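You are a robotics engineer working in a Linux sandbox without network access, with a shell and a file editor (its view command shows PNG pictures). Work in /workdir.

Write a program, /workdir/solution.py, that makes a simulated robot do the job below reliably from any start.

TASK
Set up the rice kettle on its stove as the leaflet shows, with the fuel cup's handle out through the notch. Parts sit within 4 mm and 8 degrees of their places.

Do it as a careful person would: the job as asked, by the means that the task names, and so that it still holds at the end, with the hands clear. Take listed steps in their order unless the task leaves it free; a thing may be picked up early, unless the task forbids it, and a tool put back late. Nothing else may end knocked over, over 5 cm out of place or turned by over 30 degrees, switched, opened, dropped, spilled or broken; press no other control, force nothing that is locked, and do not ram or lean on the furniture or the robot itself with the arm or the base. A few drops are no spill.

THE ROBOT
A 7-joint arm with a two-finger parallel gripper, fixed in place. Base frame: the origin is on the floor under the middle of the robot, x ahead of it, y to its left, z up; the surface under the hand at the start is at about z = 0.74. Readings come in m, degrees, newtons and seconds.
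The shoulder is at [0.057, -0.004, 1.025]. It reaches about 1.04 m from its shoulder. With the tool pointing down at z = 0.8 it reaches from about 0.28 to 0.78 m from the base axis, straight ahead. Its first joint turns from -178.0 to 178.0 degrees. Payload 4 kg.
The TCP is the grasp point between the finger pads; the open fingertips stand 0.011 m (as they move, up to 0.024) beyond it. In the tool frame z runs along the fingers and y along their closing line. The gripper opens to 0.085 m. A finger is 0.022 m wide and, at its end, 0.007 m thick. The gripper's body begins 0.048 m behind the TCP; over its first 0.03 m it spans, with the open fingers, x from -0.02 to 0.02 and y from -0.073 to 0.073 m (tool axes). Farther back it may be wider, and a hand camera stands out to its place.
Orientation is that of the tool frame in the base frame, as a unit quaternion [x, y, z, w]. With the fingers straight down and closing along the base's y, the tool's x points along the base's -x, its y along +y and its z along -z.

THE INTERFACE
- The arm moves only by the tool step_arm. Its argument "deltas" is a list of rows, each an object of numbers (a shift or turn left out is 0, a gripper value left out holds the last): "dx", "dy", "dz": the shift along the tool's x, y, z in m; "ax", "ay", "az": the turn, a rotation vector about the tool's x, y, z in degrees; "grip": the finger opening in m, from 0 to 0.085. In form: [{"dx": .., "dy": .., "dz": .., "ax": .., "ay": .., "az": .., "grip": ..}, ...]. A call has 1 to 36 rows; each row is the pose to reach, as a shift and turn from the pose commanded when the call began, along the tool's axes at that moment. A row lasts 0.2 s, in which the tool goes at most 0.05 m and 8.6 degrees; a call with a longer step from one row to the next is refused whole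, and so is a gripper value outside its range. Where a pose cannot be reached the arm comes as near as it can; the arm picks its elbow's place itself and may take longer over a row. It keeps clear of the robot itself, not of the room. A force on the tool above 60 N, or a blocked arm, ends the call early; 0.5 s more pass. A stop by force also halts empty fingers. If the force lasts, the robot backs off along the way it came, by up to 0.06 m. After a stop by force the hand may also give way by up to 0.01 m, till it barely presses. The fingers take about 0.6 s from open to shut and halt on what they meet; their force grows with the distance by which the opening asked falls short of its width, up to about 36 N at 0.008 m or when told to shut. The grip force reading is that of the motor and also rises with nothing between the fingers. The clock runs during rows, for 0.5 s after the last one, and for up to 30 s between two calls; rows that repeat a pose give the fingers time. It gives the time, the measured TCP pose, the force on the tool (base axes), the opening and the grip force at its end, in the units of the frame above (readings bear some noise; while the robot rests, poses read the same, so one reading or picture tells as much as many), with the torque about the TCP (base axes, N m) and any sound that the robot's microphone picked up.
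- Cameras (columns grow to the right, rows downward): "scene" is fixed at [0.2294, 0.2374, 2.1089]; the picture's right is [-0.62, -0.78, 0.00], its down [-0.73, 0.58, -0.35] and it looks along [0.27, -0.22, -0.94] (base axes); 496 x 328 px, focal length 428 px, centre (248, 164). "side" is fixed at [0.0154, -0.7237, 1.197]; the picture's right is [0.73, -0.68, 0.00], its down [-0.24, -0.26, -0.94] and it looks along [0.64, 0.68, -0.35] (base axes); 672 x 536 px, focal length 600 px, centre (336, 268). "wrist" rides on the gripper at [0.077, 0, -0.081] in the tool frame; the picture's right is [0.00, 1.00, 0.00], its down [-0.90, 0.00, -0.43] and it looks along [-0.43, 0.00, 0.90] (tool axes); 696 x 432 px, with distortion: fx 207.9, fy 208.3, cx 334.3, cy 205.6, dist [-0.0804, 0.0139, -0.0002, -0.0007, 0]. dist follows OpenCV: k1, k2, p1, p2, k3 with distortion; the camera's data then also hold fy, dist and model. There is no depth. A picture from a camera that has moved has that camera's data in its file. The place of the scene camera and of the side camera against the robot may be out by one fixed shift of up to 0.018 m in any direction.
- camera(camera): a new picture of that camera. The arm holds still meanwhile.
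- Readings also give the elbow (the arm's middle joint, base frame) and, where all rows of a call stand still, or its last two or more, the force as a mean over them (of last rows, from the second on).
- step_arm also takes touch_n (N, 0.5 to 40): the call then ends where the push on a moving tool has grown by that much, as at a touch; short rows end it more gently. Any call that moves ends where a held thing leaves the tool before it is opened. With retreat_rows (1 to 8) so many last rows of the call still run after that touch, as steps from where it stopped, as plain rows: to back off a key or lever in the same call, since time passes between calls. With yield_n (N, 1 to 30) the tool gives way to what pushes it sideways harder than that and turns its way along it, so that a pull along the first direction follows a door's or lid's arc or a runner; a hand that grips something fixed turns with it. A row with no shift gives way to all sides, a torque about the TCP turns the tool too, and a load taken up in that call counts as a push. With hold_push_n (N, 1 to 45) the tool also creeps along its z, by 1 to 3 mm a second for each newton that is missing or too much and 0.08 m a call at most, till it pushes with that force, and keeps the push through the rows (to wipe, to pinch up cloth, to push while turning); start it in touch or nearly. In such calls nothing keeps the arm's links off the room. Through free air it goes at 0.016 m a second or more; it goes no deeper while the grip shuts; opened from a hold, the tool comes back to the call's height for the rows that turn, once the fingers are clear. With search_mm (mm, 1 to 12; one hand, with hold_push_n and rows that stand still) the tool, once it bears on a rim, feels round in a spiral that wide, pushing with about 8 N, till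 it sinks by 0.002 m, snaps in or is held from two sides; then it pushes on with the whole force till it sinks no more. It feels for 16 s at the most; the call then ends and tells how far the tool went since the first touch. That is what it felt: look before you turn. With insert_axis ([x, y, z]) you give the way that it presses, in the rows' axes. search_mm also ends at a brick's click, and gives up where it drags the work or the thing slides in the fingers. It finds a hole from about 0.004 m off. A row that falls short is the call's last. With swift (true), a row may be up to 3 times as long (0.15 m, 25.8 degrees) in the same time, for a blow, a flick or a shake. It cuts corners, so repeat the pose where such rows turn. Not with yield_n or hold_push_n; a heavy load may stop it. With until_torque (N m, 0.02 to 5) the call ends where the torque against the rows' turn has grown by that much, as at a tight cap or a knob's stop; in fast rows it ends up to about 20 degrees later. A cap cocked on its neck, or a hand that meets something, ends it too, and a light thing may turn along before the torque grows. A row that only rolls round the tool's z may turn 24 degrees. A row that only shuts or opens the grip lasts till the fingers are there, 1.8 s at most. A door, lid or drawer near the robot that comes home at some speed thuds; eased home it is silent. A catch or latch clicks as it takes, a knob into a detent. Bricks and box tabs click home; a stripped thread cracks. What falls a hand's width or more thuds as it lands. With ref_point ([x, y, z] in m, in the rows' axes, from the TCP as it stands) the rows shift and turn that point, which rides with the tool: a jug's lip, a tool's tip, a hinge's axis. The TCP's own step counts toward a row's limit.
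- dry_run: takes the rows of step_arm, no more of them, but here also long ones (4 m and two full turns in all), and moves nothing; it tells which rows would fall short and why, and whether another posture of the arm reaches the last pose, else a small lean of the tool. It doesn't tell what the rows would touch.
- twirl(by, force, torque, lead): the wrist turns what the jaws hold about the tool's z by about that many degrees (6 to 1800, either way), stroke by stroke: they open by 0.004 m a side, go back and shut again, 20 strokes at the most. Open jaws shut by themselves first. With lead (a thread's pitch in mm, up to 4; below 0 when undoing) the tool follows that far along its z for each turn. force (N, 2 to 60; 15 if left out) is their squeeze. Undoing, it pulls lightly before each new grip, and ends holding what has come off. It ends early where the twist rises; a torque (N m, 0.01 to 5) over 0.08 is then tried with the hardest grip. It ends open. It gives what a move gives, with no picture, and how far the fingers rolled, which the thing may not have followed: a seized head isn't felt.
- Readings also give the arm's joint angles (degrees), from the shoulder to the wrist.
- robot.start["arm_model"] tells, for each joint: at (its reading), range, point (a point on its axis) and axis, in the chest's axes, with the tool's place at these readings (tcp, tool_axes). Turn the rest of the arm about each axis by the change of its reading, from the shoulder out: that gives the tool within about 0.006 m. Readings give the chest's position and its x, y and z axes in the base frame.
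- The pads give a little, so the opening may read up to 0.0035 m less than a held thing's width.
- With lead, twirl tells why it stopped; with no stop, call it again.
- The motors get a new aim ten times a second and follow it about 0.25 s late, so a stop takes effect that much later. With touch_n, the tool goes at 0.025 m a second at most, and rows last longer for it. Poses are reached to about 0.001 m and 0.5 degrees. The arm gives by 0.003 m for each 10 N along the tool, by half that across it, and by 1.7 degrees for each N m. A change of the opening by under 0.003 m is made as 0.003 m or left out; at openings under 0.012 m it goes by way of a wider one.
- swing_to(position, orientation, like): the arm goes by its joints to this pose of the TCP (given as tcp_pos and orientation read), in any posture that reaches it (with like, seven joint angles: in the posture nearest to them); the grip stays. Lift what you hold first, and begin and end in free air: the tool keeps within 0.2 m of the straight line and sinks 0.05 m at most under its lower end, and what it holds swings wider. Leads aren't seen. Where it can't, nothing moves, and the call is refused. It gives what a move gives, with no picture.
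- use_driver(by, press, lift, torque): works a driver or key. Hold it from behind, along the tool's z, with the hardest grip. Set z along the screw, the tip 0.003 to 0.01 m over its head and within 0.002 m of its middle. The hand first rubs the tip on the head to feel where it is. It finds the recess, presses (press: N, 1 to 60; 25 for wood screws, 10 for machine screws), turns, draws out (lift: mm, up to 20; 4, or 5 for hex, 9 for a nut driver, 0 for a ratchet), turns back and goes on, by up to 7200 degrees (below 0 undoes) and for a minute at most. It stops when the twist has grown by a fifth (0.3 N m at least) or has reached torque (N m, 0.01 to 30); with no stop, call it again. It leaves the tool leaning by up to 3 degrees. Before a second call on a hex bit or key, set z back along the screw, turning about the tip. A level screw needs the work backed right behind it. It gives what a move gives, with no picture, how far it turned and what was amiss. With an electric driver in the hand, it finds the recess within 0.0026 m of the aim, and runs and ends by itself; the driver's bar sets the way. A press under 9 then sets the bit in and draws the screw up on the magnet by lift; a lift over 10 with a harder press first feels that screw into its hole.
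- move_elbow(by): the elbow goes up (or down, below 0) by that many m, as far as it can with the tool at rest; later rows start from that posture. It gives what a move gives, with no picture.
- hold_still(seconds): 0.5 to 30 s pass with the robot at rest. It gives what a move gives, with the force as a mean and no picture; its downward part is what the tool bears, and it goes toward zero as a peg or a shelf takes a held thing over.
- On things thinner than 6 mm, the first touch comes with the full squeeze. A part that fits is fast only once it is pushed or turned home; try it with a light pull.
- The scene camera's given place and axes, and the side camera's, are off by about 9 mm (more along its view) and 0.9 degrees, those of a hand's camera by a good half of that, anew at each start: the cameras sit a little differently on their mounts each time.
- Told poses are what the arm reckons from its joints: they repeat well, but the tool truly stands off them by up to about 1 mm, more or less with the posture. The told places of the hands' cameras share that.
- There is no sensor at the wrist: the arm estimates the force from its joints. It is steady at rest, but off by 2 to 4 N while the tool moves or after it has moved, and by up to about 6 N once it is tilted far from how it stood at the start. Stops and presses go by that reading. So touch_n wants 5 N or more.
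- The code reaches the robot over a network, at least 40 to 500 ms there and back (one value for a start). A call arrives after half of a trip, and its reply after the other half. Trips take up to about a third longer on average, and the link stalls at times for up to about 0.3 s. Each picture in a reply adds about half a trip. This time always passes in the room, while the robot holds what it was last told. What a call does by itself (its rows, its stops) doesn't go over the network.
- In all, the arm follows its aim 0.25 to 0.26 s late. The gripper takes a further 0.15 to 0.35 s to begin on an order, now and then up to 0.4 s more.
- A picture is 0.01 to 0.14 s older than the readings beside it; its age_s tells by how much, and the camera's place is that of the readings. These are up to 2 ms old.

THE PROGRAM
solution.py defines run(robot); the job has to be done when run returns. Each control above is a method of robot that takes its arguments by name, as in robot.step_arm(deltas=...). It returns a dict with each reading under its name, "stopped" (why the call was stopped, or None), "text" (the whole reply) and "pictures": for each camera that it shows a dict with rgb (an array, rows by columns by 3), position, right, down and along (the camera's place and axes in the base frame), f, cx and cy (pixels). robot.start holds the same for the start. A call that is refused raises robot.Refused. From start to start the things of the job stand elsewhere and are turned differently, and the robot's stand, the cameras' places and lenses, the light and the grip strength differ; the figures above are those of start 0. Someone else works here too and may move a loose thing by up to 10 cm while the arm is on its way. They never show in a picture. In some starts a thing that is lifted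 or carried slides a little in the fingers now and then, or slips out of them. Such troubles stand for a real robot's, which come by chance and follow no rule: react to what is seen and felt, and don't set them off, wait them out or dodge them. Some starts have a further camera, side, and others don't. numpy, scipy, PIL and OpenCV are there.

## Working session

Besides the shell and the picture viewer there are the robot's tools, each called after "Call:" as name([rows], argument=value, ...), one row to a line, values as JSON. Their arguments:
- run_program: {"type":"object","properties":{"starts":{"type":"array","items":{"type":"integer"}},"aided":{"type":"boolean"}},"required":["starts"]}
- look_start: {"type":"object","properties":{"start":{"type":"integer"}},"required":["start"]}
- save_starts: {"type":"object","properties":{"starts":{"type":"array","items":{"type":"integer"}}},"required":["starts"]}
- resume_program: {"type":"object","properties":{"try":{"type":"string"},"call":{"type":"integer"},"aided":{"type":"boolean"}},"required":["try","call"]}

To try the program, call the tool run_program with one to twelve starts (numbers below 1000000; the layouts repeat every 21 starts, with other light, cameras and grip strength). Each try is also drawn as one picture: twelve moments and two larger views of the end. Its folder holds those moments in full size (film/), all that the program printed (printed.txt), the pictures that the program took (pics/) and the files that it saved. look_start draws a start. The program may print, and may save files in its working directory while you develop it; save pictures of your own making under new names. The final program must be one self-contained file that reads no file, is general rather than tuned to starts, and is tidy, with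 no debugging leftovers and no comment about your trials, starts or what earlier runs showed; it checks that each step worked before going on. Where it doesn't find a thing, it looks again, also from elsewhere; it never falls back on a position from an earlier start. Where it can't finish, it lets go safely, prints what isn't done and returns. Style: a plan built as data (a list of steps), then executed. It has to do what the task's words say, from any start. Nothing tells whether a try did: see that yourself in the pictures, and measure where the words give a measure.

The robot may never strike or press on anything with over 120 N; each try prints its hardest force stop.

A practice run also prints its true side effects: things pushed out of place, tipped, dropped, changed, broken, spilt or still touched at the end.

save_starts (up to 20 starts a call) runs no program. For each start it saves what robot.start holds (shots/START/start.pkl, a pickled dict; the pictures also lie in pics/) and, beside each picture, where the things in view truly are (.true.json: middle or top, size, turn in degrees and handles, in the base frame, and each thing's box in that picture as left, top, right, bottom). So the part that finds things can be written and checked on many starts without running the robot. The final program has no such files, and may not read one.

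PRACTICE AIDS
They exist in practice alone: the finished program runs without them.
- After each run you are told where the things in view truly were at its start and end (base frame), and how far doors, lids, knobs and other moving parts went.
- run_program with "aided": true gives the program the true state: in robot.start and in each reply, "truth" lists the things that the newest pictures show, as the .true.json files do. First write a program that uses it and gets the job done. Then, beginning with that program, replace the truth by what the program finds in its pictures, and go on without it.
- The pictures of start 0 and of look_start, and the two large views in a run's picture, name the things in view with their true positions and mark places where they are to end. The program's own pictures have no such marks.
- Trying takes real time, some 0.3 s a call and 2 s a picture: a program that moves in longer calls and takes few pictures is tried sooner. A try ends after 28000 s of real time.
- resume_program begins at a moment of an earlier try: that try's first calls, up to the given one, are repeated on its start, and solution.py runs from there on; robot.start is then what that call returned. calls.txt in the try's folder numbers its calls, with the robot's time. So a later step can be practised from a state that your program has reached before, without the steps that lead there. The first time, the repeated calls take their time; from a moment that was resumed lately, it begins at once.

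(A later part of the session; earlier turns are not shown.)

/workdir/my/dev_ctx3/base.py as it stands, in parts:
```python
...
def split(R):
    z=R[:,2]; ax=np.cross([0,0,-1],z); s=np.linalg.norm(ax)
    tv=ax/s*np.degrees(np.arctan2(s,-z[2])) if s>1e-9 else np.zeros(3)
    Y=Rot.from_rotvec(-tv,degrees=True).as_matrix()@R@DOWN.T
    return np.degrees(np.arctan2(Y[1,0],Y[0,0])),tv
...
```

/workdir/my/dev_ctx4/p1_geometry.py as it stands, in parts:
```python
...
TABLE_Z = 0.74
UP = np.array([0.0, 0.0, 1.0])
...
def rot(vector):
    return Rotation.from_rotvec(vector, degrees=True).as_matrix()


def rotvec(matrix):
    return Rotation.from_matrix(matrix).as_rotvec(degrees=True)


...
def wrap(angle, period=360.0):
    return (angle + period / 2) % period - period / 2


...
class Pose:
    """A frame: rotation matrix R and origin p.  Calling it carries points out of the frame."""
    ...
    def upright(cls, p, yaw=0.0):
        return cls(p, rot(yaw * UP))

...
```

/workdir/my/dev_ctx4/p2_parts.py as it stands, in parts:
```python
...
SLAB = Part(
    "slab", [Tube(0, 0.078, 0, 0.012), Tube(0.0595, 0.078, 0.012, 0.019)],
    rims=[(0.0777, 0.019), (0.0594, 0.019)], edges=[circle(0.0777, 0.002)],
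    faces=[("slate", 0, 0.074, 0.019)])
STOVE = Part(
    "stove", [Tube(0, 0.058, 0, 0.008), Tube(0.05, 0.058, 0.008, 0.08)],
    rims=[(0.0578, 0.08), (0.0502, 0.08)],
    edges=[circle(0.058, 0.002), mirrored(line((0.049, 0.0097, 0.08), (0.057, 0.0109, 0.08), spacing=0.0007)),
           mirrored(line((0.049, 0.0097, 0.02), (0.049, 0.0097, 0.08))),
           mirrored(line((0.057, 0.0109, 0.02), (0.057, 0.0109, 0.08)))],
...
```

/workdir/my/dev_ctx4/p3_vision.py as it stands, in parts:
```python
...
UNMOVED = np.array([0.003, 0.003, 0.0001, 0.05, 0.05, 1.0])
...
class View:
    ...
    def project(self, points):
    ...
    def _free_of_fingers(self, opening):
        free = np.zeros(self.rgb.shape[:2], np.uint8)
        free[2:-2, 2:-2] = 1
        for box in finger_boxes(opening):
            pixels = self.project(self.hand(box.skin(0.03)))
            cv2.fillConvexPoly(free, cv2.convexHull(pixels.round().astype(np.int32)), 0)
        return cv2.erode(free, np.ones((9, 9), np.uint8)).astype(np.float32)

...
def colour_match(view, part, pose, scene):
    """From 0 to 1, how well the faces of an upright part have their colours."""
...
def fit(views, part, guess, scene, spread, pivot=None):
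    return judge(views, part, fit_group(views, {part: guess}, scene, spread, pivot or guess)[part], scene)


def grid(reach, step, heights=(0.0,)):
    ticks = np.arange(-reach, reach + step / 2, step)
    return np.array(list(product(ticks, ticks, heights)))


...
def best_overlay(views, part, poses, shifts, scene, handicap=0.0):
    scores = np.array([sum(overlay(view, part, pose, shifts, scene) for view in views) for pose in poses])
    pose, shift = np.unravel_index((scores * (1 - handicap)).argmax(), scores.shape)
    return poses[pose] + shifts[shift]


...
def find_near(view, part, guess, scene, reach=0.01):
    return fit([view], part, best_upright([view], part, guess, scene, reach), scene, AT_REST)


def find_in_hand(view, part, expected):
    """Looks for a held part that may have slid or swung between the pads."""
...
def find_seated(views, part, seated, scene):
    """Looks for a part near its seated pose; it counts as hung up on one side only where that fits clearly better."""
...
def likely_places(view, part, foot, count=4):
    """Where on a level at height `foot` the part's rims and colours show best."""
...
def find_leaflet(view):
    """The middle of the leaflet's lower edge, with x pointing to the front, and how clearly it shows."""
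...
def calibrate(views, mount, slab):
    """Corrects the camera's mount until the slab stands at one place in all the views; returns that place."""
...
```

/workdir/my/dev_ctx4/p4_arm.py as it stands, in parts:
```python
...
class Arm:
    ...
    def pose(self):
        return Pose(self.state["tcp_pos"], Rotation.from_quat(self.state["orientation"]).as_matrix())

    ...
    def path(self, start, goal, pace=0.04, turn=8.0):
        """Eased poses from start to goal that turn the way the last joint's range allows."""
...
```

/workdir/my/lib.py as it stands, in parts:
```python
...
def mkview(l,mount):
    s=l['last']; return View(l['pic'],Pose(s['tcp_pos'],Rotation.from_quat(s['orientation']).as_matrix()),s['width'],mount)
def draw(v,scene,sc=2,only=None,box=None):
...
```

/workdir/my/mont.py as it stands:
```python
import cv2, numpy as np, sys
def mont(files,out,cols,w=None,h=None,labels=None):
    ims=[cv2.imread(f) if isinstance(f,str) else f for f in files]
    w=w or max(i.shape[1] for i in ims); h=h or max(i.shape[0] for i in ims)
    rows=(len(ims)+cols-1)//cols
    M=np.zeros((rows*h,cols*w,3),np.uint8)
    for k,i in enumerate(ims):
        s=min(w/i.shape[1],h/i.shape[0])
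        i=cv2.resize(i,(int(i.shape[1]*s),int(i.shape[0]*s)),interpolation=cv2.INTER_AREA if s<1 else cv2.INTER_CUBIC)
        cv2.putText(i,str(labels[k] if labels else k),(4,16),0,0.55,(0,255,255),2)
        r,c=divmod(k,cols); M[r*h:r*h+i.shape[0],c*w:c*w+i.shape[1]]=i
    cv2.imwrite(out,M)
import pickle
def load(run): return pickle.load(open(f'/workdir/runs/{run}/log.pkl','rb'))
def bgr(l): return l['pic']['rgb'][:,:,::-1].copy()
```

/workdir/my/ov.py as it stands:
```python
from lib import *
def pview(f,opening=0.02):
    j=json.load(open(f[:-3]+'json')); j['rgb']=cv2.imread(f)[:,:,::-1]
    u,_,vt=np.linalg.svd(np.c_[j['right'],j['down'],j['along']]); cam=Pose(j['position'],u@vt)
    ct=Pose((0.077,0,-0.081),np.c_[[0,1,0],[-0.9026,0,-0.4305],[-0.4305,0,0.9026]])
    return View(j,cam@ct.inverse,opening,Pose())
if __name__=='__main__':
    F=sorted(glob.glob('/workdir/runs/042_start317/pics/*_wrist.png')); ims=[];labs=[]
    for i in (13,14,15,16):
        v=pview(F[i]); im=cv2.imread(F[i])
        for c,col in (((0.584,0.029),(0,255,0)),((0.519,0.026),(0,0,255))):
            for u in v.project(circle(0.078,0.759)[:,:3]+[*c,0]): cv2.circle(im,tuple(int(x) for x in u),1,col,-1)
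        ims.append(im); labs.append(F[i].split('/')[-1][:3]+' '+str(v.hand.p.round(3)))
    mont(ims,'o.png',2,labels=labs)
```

Call:
run_program(starts=[2111,2133,2155,2177,2199,2221,2243,2265,2287,2309,2310,2332], aided=false)

```text
start 2111: the program ran to its end; ended at 521 s after 251 calls; force stops 0; side effects: none; picture: runs/043_start2111/film.png
truly, at the start (base frame, m): round stove slab middle [0.517, -0.038, 0.749], turned 91.0 degrees; clay stove middle [0.342, 0.029, 0.78], turned 27.0 degrees; iron fuel cup middle [0.737, 0.211, 0.753], turned 150.0 degrees; blue fuel block middle [0.78, -0.325, 0.755], turned -105.0 degrees; iron stove ring middle [0.742, 0.062, 0.749], turned -96.0 degrees; flanged rice kettle middle [0.471, -0.258, 0.776], turned 65.0 degrees; steamer insert middle [0.585, -0.469, 0.755], turned -45.0 degrees; wooden kettle lid middle [0.737, -0.222, 0.761], turned -98.0 degrees
truly, at the end (base frame, m): round stove slab middle [0.517, -0.038, 0.749], turned 91.0 degrees; clay stove middle [0.517, -0.039, 0.792], turned -89.0 degrees; iron fuel cup middle [0.482, -0.04, 0.773], turned -89.0 degrees; blue fuel block middle [0.518, -0.039, 0.783], turned -76.0 degrees; iron stove ring middle [0.517, -0.039, 0.833], turned -111.0 degrees; flanged rice kettle middle [0.517, -0.038, 0.848], turned 97.0 degrees; steamer insert middle [0.517, -0.038, 0.861], turned -12.0 degrees; wooden kettle lid middle [0.517, -0.038, 0.899], turned -88.0 degrees
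The rice kettle is set up.

start 2133: the program ran to its end; ended at 496 s after 252 calls; force stops 0; side effects: none; picture: runs/043_start2133/film.png
truly, at the start (base frame, m): round stove slab middle [0.633, 0.166, 0.749], turned 10.0 degrees; clay stove middle [0.54, 0.362, 0.78], turned 103.0 degrees; iron fuel cup middle [0.435, 0.586, 0.753], turned 175.0 degrees; blue fuel block middle [0.426, -0.216, 0.755], turned 107.0 degrees; iron stove ring middle [0.715, 0.441, 0.749], turned 119.0 degrees; flanged rice kettle middle [0.572, -0.035, 0.776], turned 128.0 degrees; steamer insert middle [0.649, -0.246, 0.755], turned -19.0 degrees; wooden kettle lid middle [0.758, -0.043, 0.761], turned -121.0 degrees
truly, at the end (base frame, m): round stove slab middle [0.633, 0.166, 0.749], turned 10.0 degrees; clay stove middle [0.633, 0.165, 0.792], turned -86.0 degrees; iron fuel cup middle [0.598, 0.163, 0.773], turned -86.0 degrees; blue fuel block middle [0.633, 0.165, 0.783], turned 157.0 degrees; iron stove ring middle [0.632, 0.165, 0.833], turned 102.0 degrees; flanged rice kettle middle [0.632, 0.166, 0.848], turned 150.0 degrees; steamer insert middle [0.633, 0.166, 0.861], turned 15.0 degrees; wooden kettle lid middle [0.633, 0.167, 0.899], turned -86.0 degrees; leaflet middle [0.949, 0.148, 0.873], turned -88.0 degrees
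Setback: the fuel cup slipped out of the fingers.
The rice kettle is set up.

start 2155: the program ran to its end; ended at 633 s after 307 calls; force stops 0; side effects: none; picture: runs/043_start2155/film.png
truly, at the start (base frame, m): round stove slab middle [0.517, -0.03, 0.749], turned 79.0 degrees; clay stove middle [0.544, 0.185, 0.78], turned -59.0 degrees; iron fuel cup middle [0.602, 0.341, 0.753], turned 61.0 degrees; blue fuel block middle [0.517, -0.34, 0.755], turned 174.0 degrees; iron stove ring middle [0.724, 0.087, 0.749], turned -177.0 degrees; flanged rice kettle middle [0.505, -0.234, 0.776], turned 175.0 degrees; steamer insert middle [0.7, -0.335, 0.755], turned 62.0 degrees; wooden kettle lid middle [0.701, -0.115, 0.761], turned 96.0 degrees
truly, at the end (base frame, m): round stove slab middle [0.516, -0.03, 0.749], turned 79.0 degrees; clay stove middle [0.517, -0.029, 0.792], turned -88.0 degrees; iron fuel cup middle [0.482, -0.031, 0.773], turned -87.0 degrees; blue fuel block middle [0.517, -0.029, 0.783], turned -153.0 degrees; iron stove ring middle [0.517, -0.029, 0.833], turned 167.0 degrees; flanged rice kettle middle [0.516, -0.029, 0.848], turned -168.0 degrees; steamer insert middle [0.517, -0.029, 0.861], turned 80.0 degrees; wooden kettle lid middle [0.518, -0.029, 0.899], turned 91.0 degrees
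The rice kettle is set up.

start 2177: the program ran to its end; ended at 460 s after 236 calls; force stops 0; side effects: none; picture: runs/043_start2177/film.png
truly, at the start (base frame, m): round stove slab middle [0.681, 0.068, 0.749], turned 1.0 degrees; clay stove middle [0.452, 0.102, 0.78], turned 87.0 degrees; iron fuel cup middle [0.643, 0.434, 0.753], turned 94.0 degrees; blue fuel block middle [0.539, -0.338, 0.755], turned 110.0 degrees; iron stove ring middle [0.629, 0.269, 0.749], turned -110.0 degrees; flanged rice kettle middle [0.562, -0.184, 0.776], turned 105.0 degrees; steamer insert middle [0.713, -0.349, 0.755], turned -179.0 degrees; wooden kettle lid middle [0.708, -0.168, 0.761], turned -5.0 degrees
truly, at the end (base frame, m): round stove slab middle [0.681, 0.068, 0.749], turned 1.0 degrees; clay stove middle [0.68, 0.067, 0.792], turned -93.0 degrees; iron fuel cup middle [0.646, 0.069, 0.773], turned -93.0 degrees; blue fuel block middle [0.681, 0.067, 0.783], turned 152.0 degrees; iron stove ring middle [0.68, 0.067, 0.833], turned -125.0 degrees; flanged rice kettle middle [0.681, 0.068, 0.848], turned 136.0 degrees; steamer insert middle [0.681, 0.068, 0.861], turned -136.0 degrees; wooden kettle lid middle [0.681, 0.068, 0.899], turned 87.0 degrees; leaflet middle [0.956, 0.073, 0.873], turned -91.0 degrees
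The rice kettle is set up.

start 2199: the program ran to its end; ended at 381 s after 218 calls; force stops 0; side effects: none; picture: runs/043_start2199/film.png
truly, at the start (base frame, m): round stove slab middle [0.565, 0.158, 0.749], turned 179.0 degrees; clay stove middle [0.436, 0.341, 0.78], turned 18.0 degrees; iron fuel cup middle [0.398, 0.508, 0.753], turned -162.0 degrees; blue fuel block middle [0.544, 0.003, 0.755], turned -116.0 degrees; iron stove ring middle [0.734, 0.405, 0.749], turned 94.0 degrees; flanged rice kettle middle [0.405, 0.031, 0.776], turned -87.0 degrees; steamer insert middle [0.518, -0.209, 0.755], turned 169.0 degrees; wooden kettle lid middle [0.712, -0.098, 0.761], turned 59.0 degrees
truly, at the end (base frame, m): round stove slab middle [0.565, 0.158, 0.749], turned 179.0 degrees; clay stove middle [0.565, 0.158, 0.792], turned -91.0 degrees; iron fuel cup middle [0.529, 0.159, 0.773], turned -91.0 degrees; blue fuel block middle [0.564, 0.158, 0.783], turned -102.0 degrees; iron stove ring middle [0.566, 0.158, 0.833], turned 77.0 degrees; flanged rice kettle middle [0.564, 0.158, 0.848], turned -75.0 degrees; steamer insert middle [0.565, 0.158, 0.861], turned -144.0 degrees; wooden kettle lid middle [0.564, 0.159, 0.899], turned 89.0 degrees
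The rice kettle is set up.

start 2221: the program ran to its end; ended at 442 s after 228 calls; force stops 0; side effects: none; picture: runs/043_start2221/film.png
truly, at the start (base frame, m): round stove slab middle [0.53, -0.035, 0.749], turned -90.0 degrees; clay stove middle [0.75, 0.009, 0.78], turned 2.0 degrees; iron fuel cup middle [0.607, 0.285, 0.753], turned -64.0 degrees; blue fuel block middle [0.507, -0.393, 0.755], turned -180.0 degrees; iron stove ring middle [0.55, 0.144, 0.749], turned -174.0 degrees; flanged rice kettle middle [0.496, -0.25, 0.776], turned 81.0 degrees; steamer insert middle [0.697, -0.431, 0.755], turned 85.0 degrees; wooden kettle lid middle [0.698, -0.235, 0.761], turned 44.0 degrees
truly, at the end (base frame, m): round stove slab middle [0.53, -0.035, 0.749], turned -90.0 degrees; clay stove middle [0.53, -0.035, 0.792], turned -93.0 degrees; iron fuel cup middle [0.495, -0.033, 0.773], turned -93.0 degrees; blue fuel block middle [0.53, -0.035, 0.783], turned -138.0 degrees; iron stove ring middle [0.53, -0.034, 0.833], turned 167.0 degrees; flanged rice kettle middle [0.53, -0.034, 0.848], turned 103.0 degrees; steamer insert middle [0.529, -0.035, 0.861], turned 112.0 degrees; wooden kettle lid middle [0.529, -0.035, 0.899], turned 87.0 degrees
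Setback: the fingers met something on the way to the ring.
The rice kettle is set up.

start 2243: the program ran to its end; ended at 398 s after 219 calls; force stops 0; side effects: none; picture: runs/043_start2243/film.png
truly, at the start (base frame, m): round stove slab middle [0.502, 0.103, 0.749], turned 179.0 degrees; clay stove middle [0.455, 0.282, 0.78], turned -73.0 degrees; iron fuel cup middle [0.615, 0.277, 0.753], turned 29.0 degrees; blue fuel block middle [0.785, -0.045, 0.755], turned 102.0 degrees; iron stove ring middle [0.731, 0.102, 0.749], turned -32.0 degrees; flanged rice kettle middle [0.458, -0.121, 0.776], turned -9.0 degrees; steamer insert middle [0.667, -0.227, 0.755], turned -69.0 degrees; wooden kettle lid middle [0.625, -0.077, 0.761], turned 33.0 degrees
truly, at the end (base frame, m): round stove slab middle [0.502, 0.103, 0.749], turned 179.0 degrees; clay stove middle [0.503, 0.103, 0.792], turned -92.0 degrees; iron fuel cup middle [0.467, 0.104, 0.773], turned -90.0 degrees; blue fuel block middle [0.504, 0.103, 0.783], turned 115.0 degrees; iron stove ring middle [0.502, 0.103, 0.833], turned -33.0 degrees; flanged rice kettle middle [0.503, 0.104, 0.848], turned 13.0 degrees; steamer insert middle [0.503, 0.103, 0.861], turned -40.0 degrees; wooden kettle lid middle [0.502, 0.105, 0.899], turned 88.0 degrees
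The rice kettle is set up.

start 2265: the program ran to its end; ended at 543 s after 249 calls; force stops 0; side effects: none; picture: runs/043_start2265/film.png
truly, at the start (base frame, m): round stove slab middle [0.433, -0.185, 0.749], turned 124.0 degrees; clay stove middle [0.633, 0.124, 0.78], turned 85.0 degrees; iron fuel cup middle [0.517, -0.031, 0.753], turned 84.0 degrees; blue fuel block middle [0.585, -0.269, 0.755], turned -69.0 degrees; iron stove ring middle [0.566, 0.312, 0.749], turned 11.0 degrees; flanged rice kettle middle [0.762, -0.016, 0.776], turned 87.0 degrees; steamer insert middle [0.823, -0.401, 0.755], turned -168.0 degrees; wooden kettle lid middle [0.728, -0.28, 0.761], turned 175.0 degrees
truly, at the end (base frame, m): round stove slab middle [0.433, -0.185, 0.749], turned 124.0 degrees; clay stove middle [0.433, -0.186, 0.792], turned -90.0 degrees; iron fuel cup middle [0.398, -0.186, 0.773], turned -89.0 degrees; blue fuel block middle [0.433, -0.186, 0.783], turned -69.0 degrees; iron stove ring middle [0.432, -0.186, 0.833], turned -45.0 degrees; flanged rice kettle middle [0.433, -0.185, 0.848], turned 55.0 degrees; steamer insert middle [0.433, -0.184, 0.861], turned -154.0 degrees; wooden kettle lid middle [0.433, -0.185, 0.899], turned 91.0 degrees
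The rice kettle is set up.

start 2287: the program ran to its end; ended at 425 s after 230 calls; force stops 0; side effects: none; picture: runs/043_start2287/film.png
truly, at the start (base frame, m): round stove slab middle [0.708, -0.106, 0.749], turned -4.0 degrees; clay stove middle [0.47, -0.01, 0.78], turned 129.0 degrees; iron fuel cup middle [0.549, 0.175, 0.753], turned -170.0 degrees; blue fuel block middle [0.741, -0.479, 0.755], turned -72.0 degrees; iron stove ring middle [0.734, 0.149, 0.749], turned -120.0 degrees; flanged rice kettle middle [0.507, -0.213, 0.776], turned 87.0 degrees; steamer insert middle [0.541, -0.457, 0.755], turned -83.0 degrees; wooden kettle lid middle [0.708, -0.302, 0.761], turned -134.0 degrees
truly, at the end (base frame, m): round stove slab middle [0.708, -0.106, 0.749], turned -4.0 degrees; clay stove middle [0.709, -0.105, 0.792], turned -87.0 degrees; iron fuel cup middle [0.674, -0.107, 0.773], turned -88.0 degrees; blue fuel block middle [0.709, -0.106, 0.783], turned -49.0 degrees; iron stove ring middle [0.709, -0.105, 0.833], turned -145.0 degrees; flanged rice kettle middle [0.709, -0.106, 0.848], turned 106.0 degrees; steamer insert middle [0.708, -0.106, 0.861], turned -50.0 degrees; wooden kettle lid middle [0.709, -0.107, 0.899], turned -87.0 degrees; leaflet middle [0.994, -0.128, 0.873], turned -86.0 degrees
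The rice kettle is set up.

start 2309: the program ran to its end; ended at 389 s after 216 calls; force stops 0; side effects: none; picture: runs/043_start2309/film.png
truly, at the start (base frame, m): round stove slab middle [0.453, 0.151, 0.749], turned 174.0 degrees; clay stove middle [0.5, 0.327, 0.78], turned -93.0 degrees; iron fuel cup middle [0.561, 0.495, 0.753], turned 27.0 degrees; blue fuel block middle [0.62, -0.179, 0.755], turned -151.0 degrees; iron stove ring middle [0.69, 0.281, 0.749], turned 35.0 degrees; flanged rice kettle middle [0.482, -0.067, 0.776], turned -20.0 degrees; steamer insert middle [0.754, -0.275, 0.755], turned 172.0 degrees; wooden kettle lid middle [0.697, 0.065, 0.761], turned -33.0 degrees
truly, at the end (base frame, m): round stove slab middle [0.453, 0.151, 0.749], turned 174.0 degrees; clay stove middle [0.453, 0.151, 0.792], turned -88.0 degrees; iron fuel cup middle [0.417, 0.148, 0.773], turned -87.0 degrees; blue fuel block middle [0.452, 0.151, 0.783], turned -118.0 degrees; iron stove ring middle [0.453, 0.151, 0.833], turned 33.0 degrees; flanged rice kettle middle [0.453, 0.151, 0.848], turned 11.0 degrees; steamer insert middle [0.453, 0.15, 0.861], turned -141.0 degrees; wooden kettle lid middle [0.453, 0.151, 0.899], turned -87.0 degrees
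The rice kettle is set up.

start 2310: the program ran to its end; ended at 412 s after 235 calls; force stops 0; side effects: none; picture: runs/043_start2310/film.png
truly, at the start (base frame, m): round stove slab middle [0.535, 0.011, 0.749], turned -85.0 degrees; clay stove middle [0.555, 0.176, 0.78], turned -87.0 degrees; iron fuel cup middle [0.618, 0.315, 0.753], turned 109.0 degrees; blue fuel block middle [0.52, -0.262, 0.755], turned -5.0 degrees; iron stove ring middle [0.723, 0.17, 0.749], turned -60.0 degrees; flanged rice kettle middle [0.484, -0.162, 0.776], turned -173.0 degrees; steamer insert middle [0.754, -0.395, 0.755], turned 27.0 degrees; wooden kettle lid middle [0.673, -0.199, 0.761], turned 142.0 degrees; leaflet middle [0.946, -0.056, 0.873], turned -89.0 degrees
truly, at the end (base frame, m): round stove slab middle [0.535, 0.011, 0.749], turned -85.0 degrees; clay stove middle [0.535, 0.011, 0.792], turned -88.0 degrees; iron fuel cup middle [0.5, 0.01, 0.773], turned -87.0 degrees; blue fuel block middle [0.535, 0.011, 0.783], turned 24.0 degrees; iron stove ring middle [0.536, 0.011, 0.833], turned -71.0 degrees; flanged rice kettle middle [0.534, 0.011, 0.848], turned -157.0 degrees; steamer insert middle [0.535, 0.01, 0.861], turned 60.0 degrees; wooden kettle lid middle [0.535, 0.011, 0.899], turned 93.0 degrees
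The rice kettle is set up.

start 2332: the program ran to its end; ended at 402 s after 212 calls; force stops 0; side effects: none; picture: runs/043_start2332/film.png
truly, at the start (base frame, m): round stove slab middle [0.577, 0.066, 0.749], turned 3.0 degrees; clay stove middle [0.491, 0.268, 0.78], turned -72.0 degrees; iron fuel cup middle [0.518, 0.436, 0.753], turned 39.0 degrees; blue fuel block middle [0.431, -0.203, 0.755], turned 128.0 degrees; iron stove ring middle [0.734, 0.243, 0.749], turned -96.0 degrees; flanged rice kettle middle [0.545, -0.128, 0.776], turned -17.0 degrees; steamer insert middle [0.714, -0.358, 0.755], turned 58.0 degrees; wooden kettle lid middle [0.749, -0.099, 0.761], turned 176.0 degrees
truly, at the end (base frame, m): round stove slab middle [0.577, 0.066, 0.749], turned 3.0 degrees; clay stove middle [0.578, 0.067, 0.792], turned -94.0 degrees; iron fuel cup middle [0.543, 0.071, 0.773], turned -95.0 degrees; blue fuel block middle [0.578, 0.067, 0.783], turned 170.0 degrees; iron stove ring middle [0.577, 0.066, 0.833], turned -115.0 degrees; flanged rice kettle middle [0.577, 0.067, 0.848], turned 7.0 degrees; steamer insert middle [0.577, 0.067, 0.861], turned 99.0 degrees; wooden kettle lid middle [0.577, 0.067, 0.899], turned -94.0 degrees
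The rice kettle is set up.
```

```bash
cd /workdir/my; cat > e12.py <<'E'
from lib import *
import os
D=pickle.load(open('layouts.pkl','rb')); E=[]
for d in sorted(glob.glob('/workdir/runs/039*')+glob.glob('/workdir/runs/040*')):
    L=load(os.path.basename(d)); t=[t for l in L[:8] for t in l['truth'] or [] if t['name']=='leaflet']
    if not t: continue
    ty=t[0]['yaw']-90; m=Pose(*L[12]['mount'])
    a=[find_leaflet(mkview(l,Pose())) for l in L[:4]]; b=[find_leaflet(mkview(l,m)) for l in L[:8]]
    e=lambda r:round(wrap(r[1].yaw-ty),1)
    E.append((e(max(a,key=lambda r:r[0])),e(max(b[:4],key=lambda r:r[0]))))
    print(os.path.basename(d),t[0]['yaw'],'raw',E[-1][0],'cal',E[-1][1],[(round(float(r[0]),2),float(e(r))) for r in b if r[0]>0.25])
print(np.std(E,0),np.mean(E,0),np.abs(E).max(0))
E
python3 e12.py; python3 - <<'E'
import cv2,glob
from mont import *
ims=[];labs=[]
F=sorted(glob.glob(f'/workdir/runs/043_start2155/pics/*_wrist.png'))
for f in F[9:]: ims.append(cv2.resize(cv2.imread(f)[:330,130:570],None,fx=.36,fy=.36,interpolation=cv2.INTER_AREA)); labs.append(f.split('/')[-1][:3])
mont(ims,'o.png',10,labels=labs)
E
```

```text
039_start34 -89.0 raw 0.0 cal 0.0 [(0.41, 0.0), (0.3, 0.0), (0.34, -1.0), (0.54, 0.0)]
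039_start35 -91.0 raw 0.0 cal 0.0 [(0.48, 0.0), (0.47, 0.0), (0.41, 0.0), (0.39, 0.0), (0.26, -0.5)]
039_start36 -90.0 raw 0.0 cal 0.0 [(0.37, 0.0), (0.48, 0.0), (0.36, 0.0), (0.32, 0.0)]
039_start37 -92.0 raw 2.0 cal 2.0 [(0.27, 2.0), (0.25, 0.0)]
039_start40 -86.0 raw -0.5 cal -0.5 [(0.47, -0.5), (0.38, -0.5), (0.42, -0.0), (0.35, -0.5)]
039_start42 -89.0 raw 0.5 cal -0.5 [(0.32, -1.0), (0.58, -0.5), (0.29, -1.0), (0.3, -1.0), (0.26, 0.0)]
039_start43 -93.0 raw -0.5 cal -0.5 [(0.34, 0.0), (0.61, -0.5), (0.26, 0.0), (0.31, 0.5)]
039_start44 -90.0 raw 1.0 cal 0.0 [(0.42, 0.0), (0.38, 0.5), (0.31, 0.0), (0.42, 0.0)]
039_start53 -89.0 raw 0.5 cal 0.5 [(0.52, 0.5), (0.27, 0.0), (0.32, 0.5)]
040_start46 -90.0 raw 0.0 cal 0.0 [(0.54, 0.0), (0.27, 0.0), (0.42, 0.0), (0.27, 0.0), (0.52, 0.0)]
040_start47 -89.0 raw 0.5 cal 0.0 [(0.4, 0.0), (0.52, 0.0), (0.43, 0.0), (0.25, -0.5)]
040_start48 -93.0 raw 0.5 cal 0.5 [(0.34, 0.5), (0.61, 0.5), (0.27, 0.5), (0.4, 0.5), (0.28, 1.0), (0.27, 0.0)]
040_start49 -90.0 raw 0.0 cal 0.0 [(0.3, 0.0), (0.55, 0.0), (0.44, 0.0), (0.41, 0.0), (0.38, 0.5), (0.25, 0.0), (0.29, 0.0)]
040_start50 -91.0 raw -0.5 cal 0.0 [(0.46, 0.0), (0.33, 0.0), (0.39, 0.5), (0.45, 0.0)]
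040_start52 -91.0 raw -0.5 cal 0.0 [(0.38, -0.5), (0.49, 0.0), (0.4, -0.5), (0.29, -1.0)]
040_start54 -88.0 raw 0.5 cal -0.5 [(0.33, -0.0), (0.37, -0.5), (0.32, -0.0), (0.38, -0.0)]
040_start55 -89.0 raw -0.5 cal -0.5 [(0.48, -1.0), (0.53, -0.5), (0.56, -1.0), (0.31, -1.0)]
040_start56 -91.0 raw -0.5 cal 0.0 [(0.47, 0.0), (0.45, 0.0), (0.45, 0.0), (0.38, 1.0), (0.31, 0.0)]
040_start57 -90.0 raw 0.0 cal 0.0 [(0.31, 0.0), (0.6, 0.0), (0.36, -0.5), (0.26, 0.0), (0.37, 0.0)]
040_start58 -92.0 raw 0.0 cal 0.5 [(0.26, 0.5), (0.26, 0.0), (0.26, 0.0)]
[0.60981555 0.54543561] [0.125 0.05 ] [2. 2.]
```

View /workdir/my/o.png

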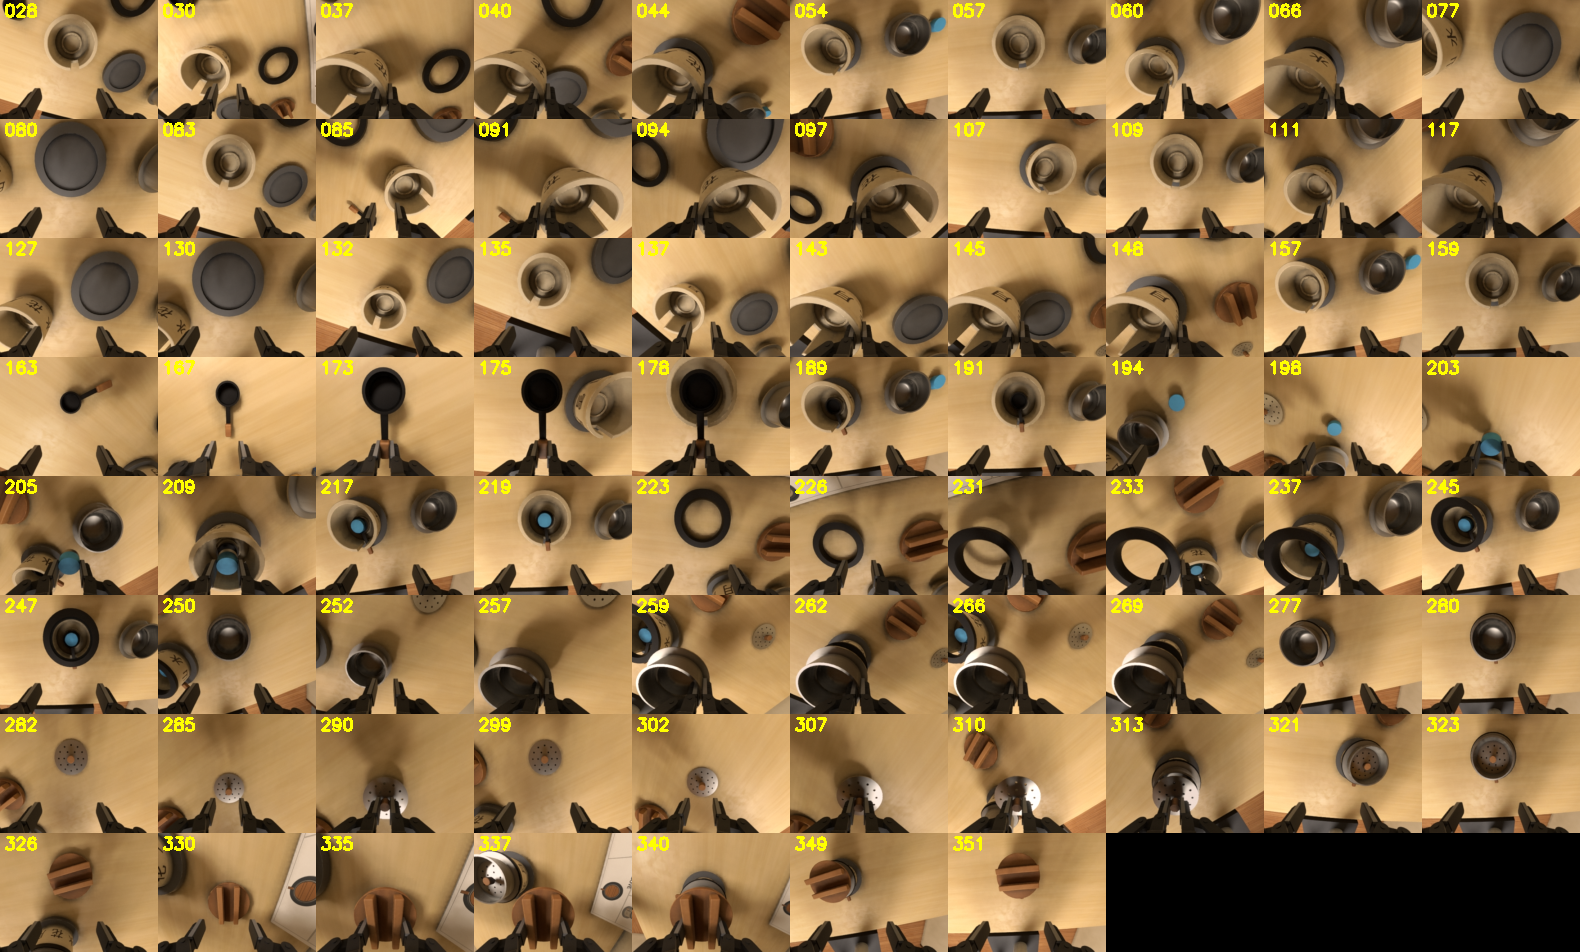

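```bash
cd /workdir/my; cat > e13.py <<'E'
from ov import *
R='/workdir/runs/043_start2155/pics/'
F=sorted(glob.glob(R+'*_wrist.png'))
m=Pose(); V=[pview(f,0.085) for f in F[5:9]]
for v in V: v.mount=m
slab=calibrate(V,m,Pose((0.517,-0.03,0.74))); print(slab.p,m.p,rotvec(m.R))
S=[pview(f,0.085) for f in F[1:5]]; print([(round(float(c),2),round(p.yaw,1)) for c,p in map(find_leaflet,S)])
ims=[];labs=[]
for a,b in (('054','057'),('107','109'),('157','159')):
    vs=[pview(R+x+'_wrist.png',0.085) for x in (a,b)]
    for v in vs: v.mount=m
    seated=Pose.upright(slab.p+0.012*UP,181)
    s=find_seated(vs,STOVE,seated,{SLAB:slab})
    print(a,s.quality,s.shown,((s.pose.p-seated.p)*1e3).round(1),s.pose.yaw,s.pose.tilt)
    ims.append(draw(vs[1],{STOVE:s.pose},3,box=(250,30,430,210))); labs.append(b)
for x,op in (('037',.009),('040',.009),('044',.009)):
    ims.append(cv2.resize(cv2.imread(R+x+'_wrist.png')[90:360,90:360],None,fx=2,fy=2)); labs.append(x)
mont(ims,'o.png',3,labels=labs)
E
python3 e13.py
```

```text
[ 0.51658745 -0.02908731  0.73978444] [0.00662276 0.00151977 0.00179708] [-0.0621336   0.32231923 -0.17936731]
[(0.13, np.float64(180.0)), (0.48, np.float64(180.0)), (0.53, np.float64(180.0)), (0.08, np.float64(180.0))]
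054 0.6121363243525944 0.6782407407407407 [-0.7  0.4 -0. ] -173.76366056286145 0.00033252702495450623
107 0.6427667914253958 0.6701388888888888 [-0.3  0.3 -0. ] 173.37239717377147 0.0001825838409191716
157 0.6035112190957074 0.6782407407407407 [-0.5  0.  -0. ] -178.6595235185844 0.00016915279267695302
```

View /workdir/my/o.png

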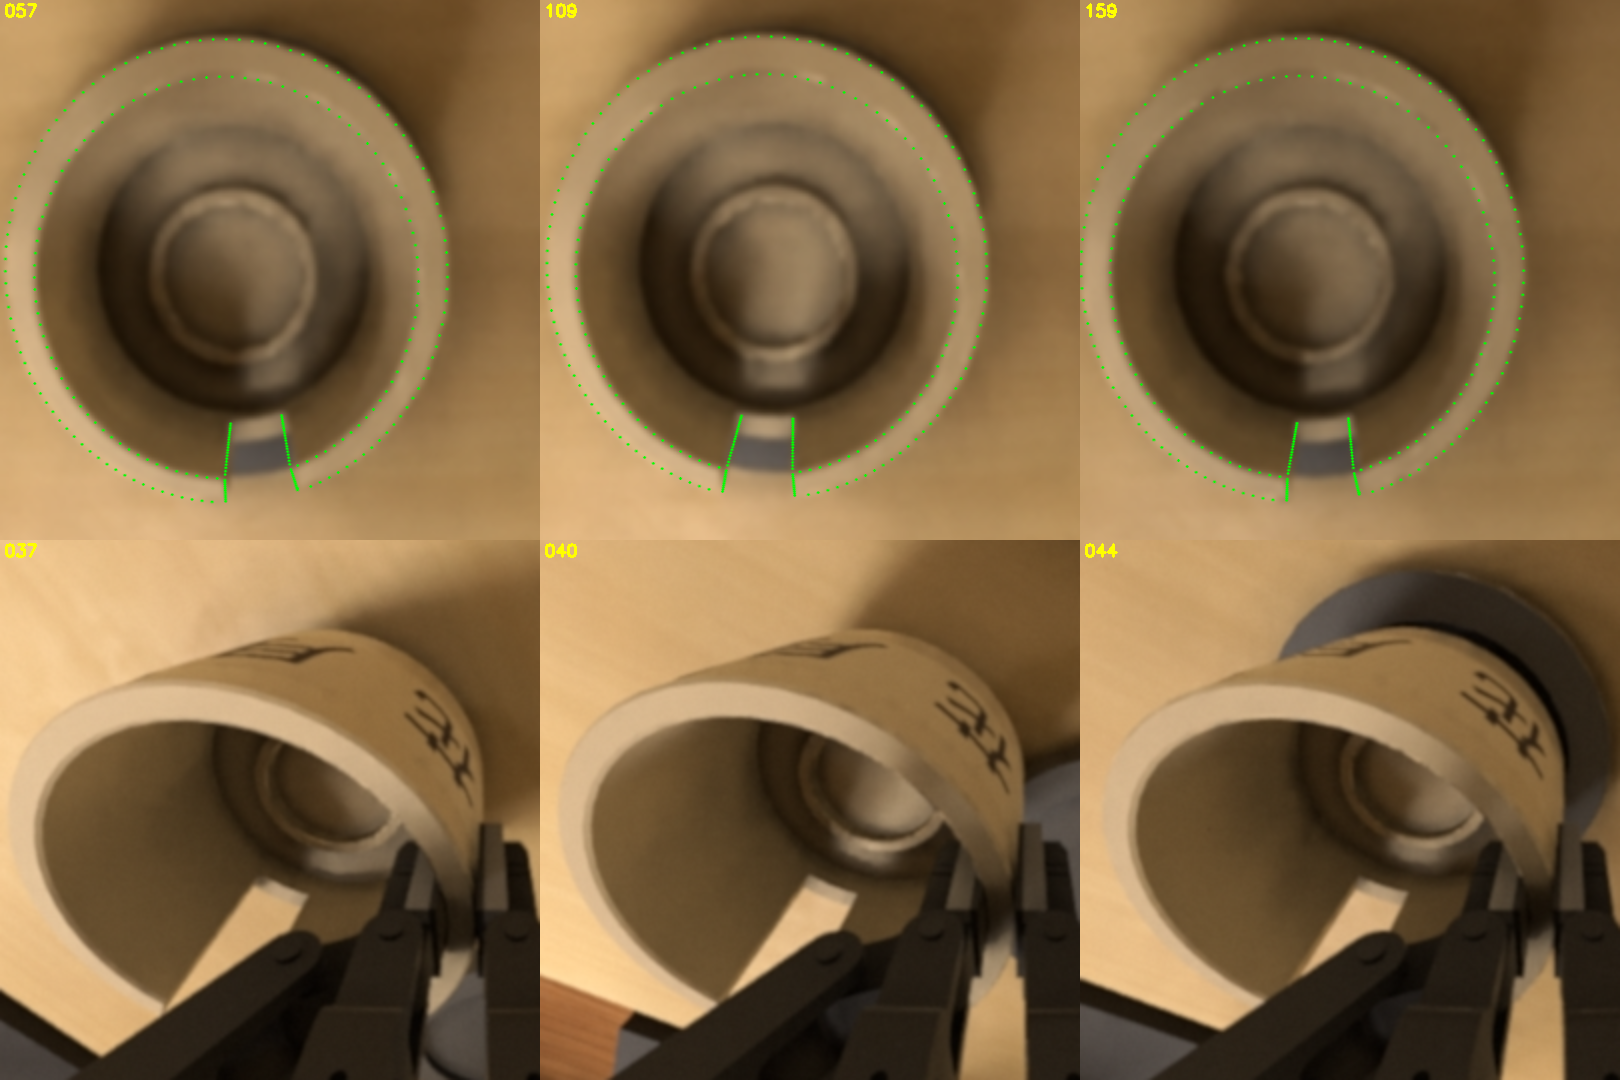

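```bash
cd /workdir/my; cat > e14.py <<'E'
from ov import *
R='/workdir/runs/043_start2155/pics/'
m=Pose((0.00662276,0.00151977,0.00179708),rot((-0.0621336,0.32231923,-0.17936731)))
def V(x,op):
    v=pview(R+x+'_wrist.png',op); v.mount=m; v.free=v._free_of_fingers(op); return v
if __name__=='__main__':
  ims=[];labs=[]
  for a,b,c,g in (('028','030','037',(0.544,0.185)),('083','085','091',None),('135','137','143',None)):
    v=V(a,.085)
    P=likely_places(v,STOVE,TABLE_Z); s=max((find_near(v,STOVE,Pose(p),{}) for p in P),key=lambda s:s.quality*colour_match(v,STOVE,s.pose,{})); print(a,s.pose.p.round(4),round(s.pose.yaw,1),round(s.quality,2))
    u=v.project(s.pose(0.08*UP)).astype(int); ims.append(draw(v,{STOVE:s.pose},3,box=(u[0]-85,u[1]-85,u[0]+85,u[1]+85))); labs.append(a)
    v=V(b,.031); guess=best_overlay([v],STOVE,[s.pose],grid(.003,.001),{}); s=fit([v],STOVE,guess,{},UNMOVED,Pose(guess.p)); print(b,s.pose.p.round(4),round(s.pose.yaw,1),round(s.quality,2))
    u=v.project(s.pose(0.08*UP)).astype(int); ims.append(draw(v,{STOVE:s.pose},3,box=(u[0]-85,u[1]-85,u[0]+85,u[1]+85))); labs.append(b)
    v=V(c,.009); s=find_in_hand(v,STOVE,s.pose+.025*UP); print(c,s.pose.p.round(4),round(s.pose.yaw,1),round(s.quality,2))
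    u=v.project(s.pose(0.08*UP)).astype(int); ims.append(draw(v,{STOVE:s.pose},2,box=(u[0]-127,u[1]-127,u[0]+128,u[1]+128))); labs.append(c)
  mont(ims,'o.png',3,labels=labs)
E
python3 e14.py
```

```text
028 [0.5432 0.1854 0.74  ] -148.0 0.64
030 [0.5428 0.1854 0.74  ] -148.3 0.63
037 [0.5432 0.1854 0.7654] -148.3 0.55
083 [0.5162 0.1805 0.74  ] -172.6 0.63
085 [0.5159 0.1807 0.74  ] -171.8 0.63
091 [0.5156 0.181  0.7649] -171.5 0.56
135 [0.3601 0.1322 0.74  ] 174.5 0.64
137 [0.3597 0.1323 0.74  ] 173.9 0.67
143 [0.3596 0.1316 0.7651] 173.8 0.66
```

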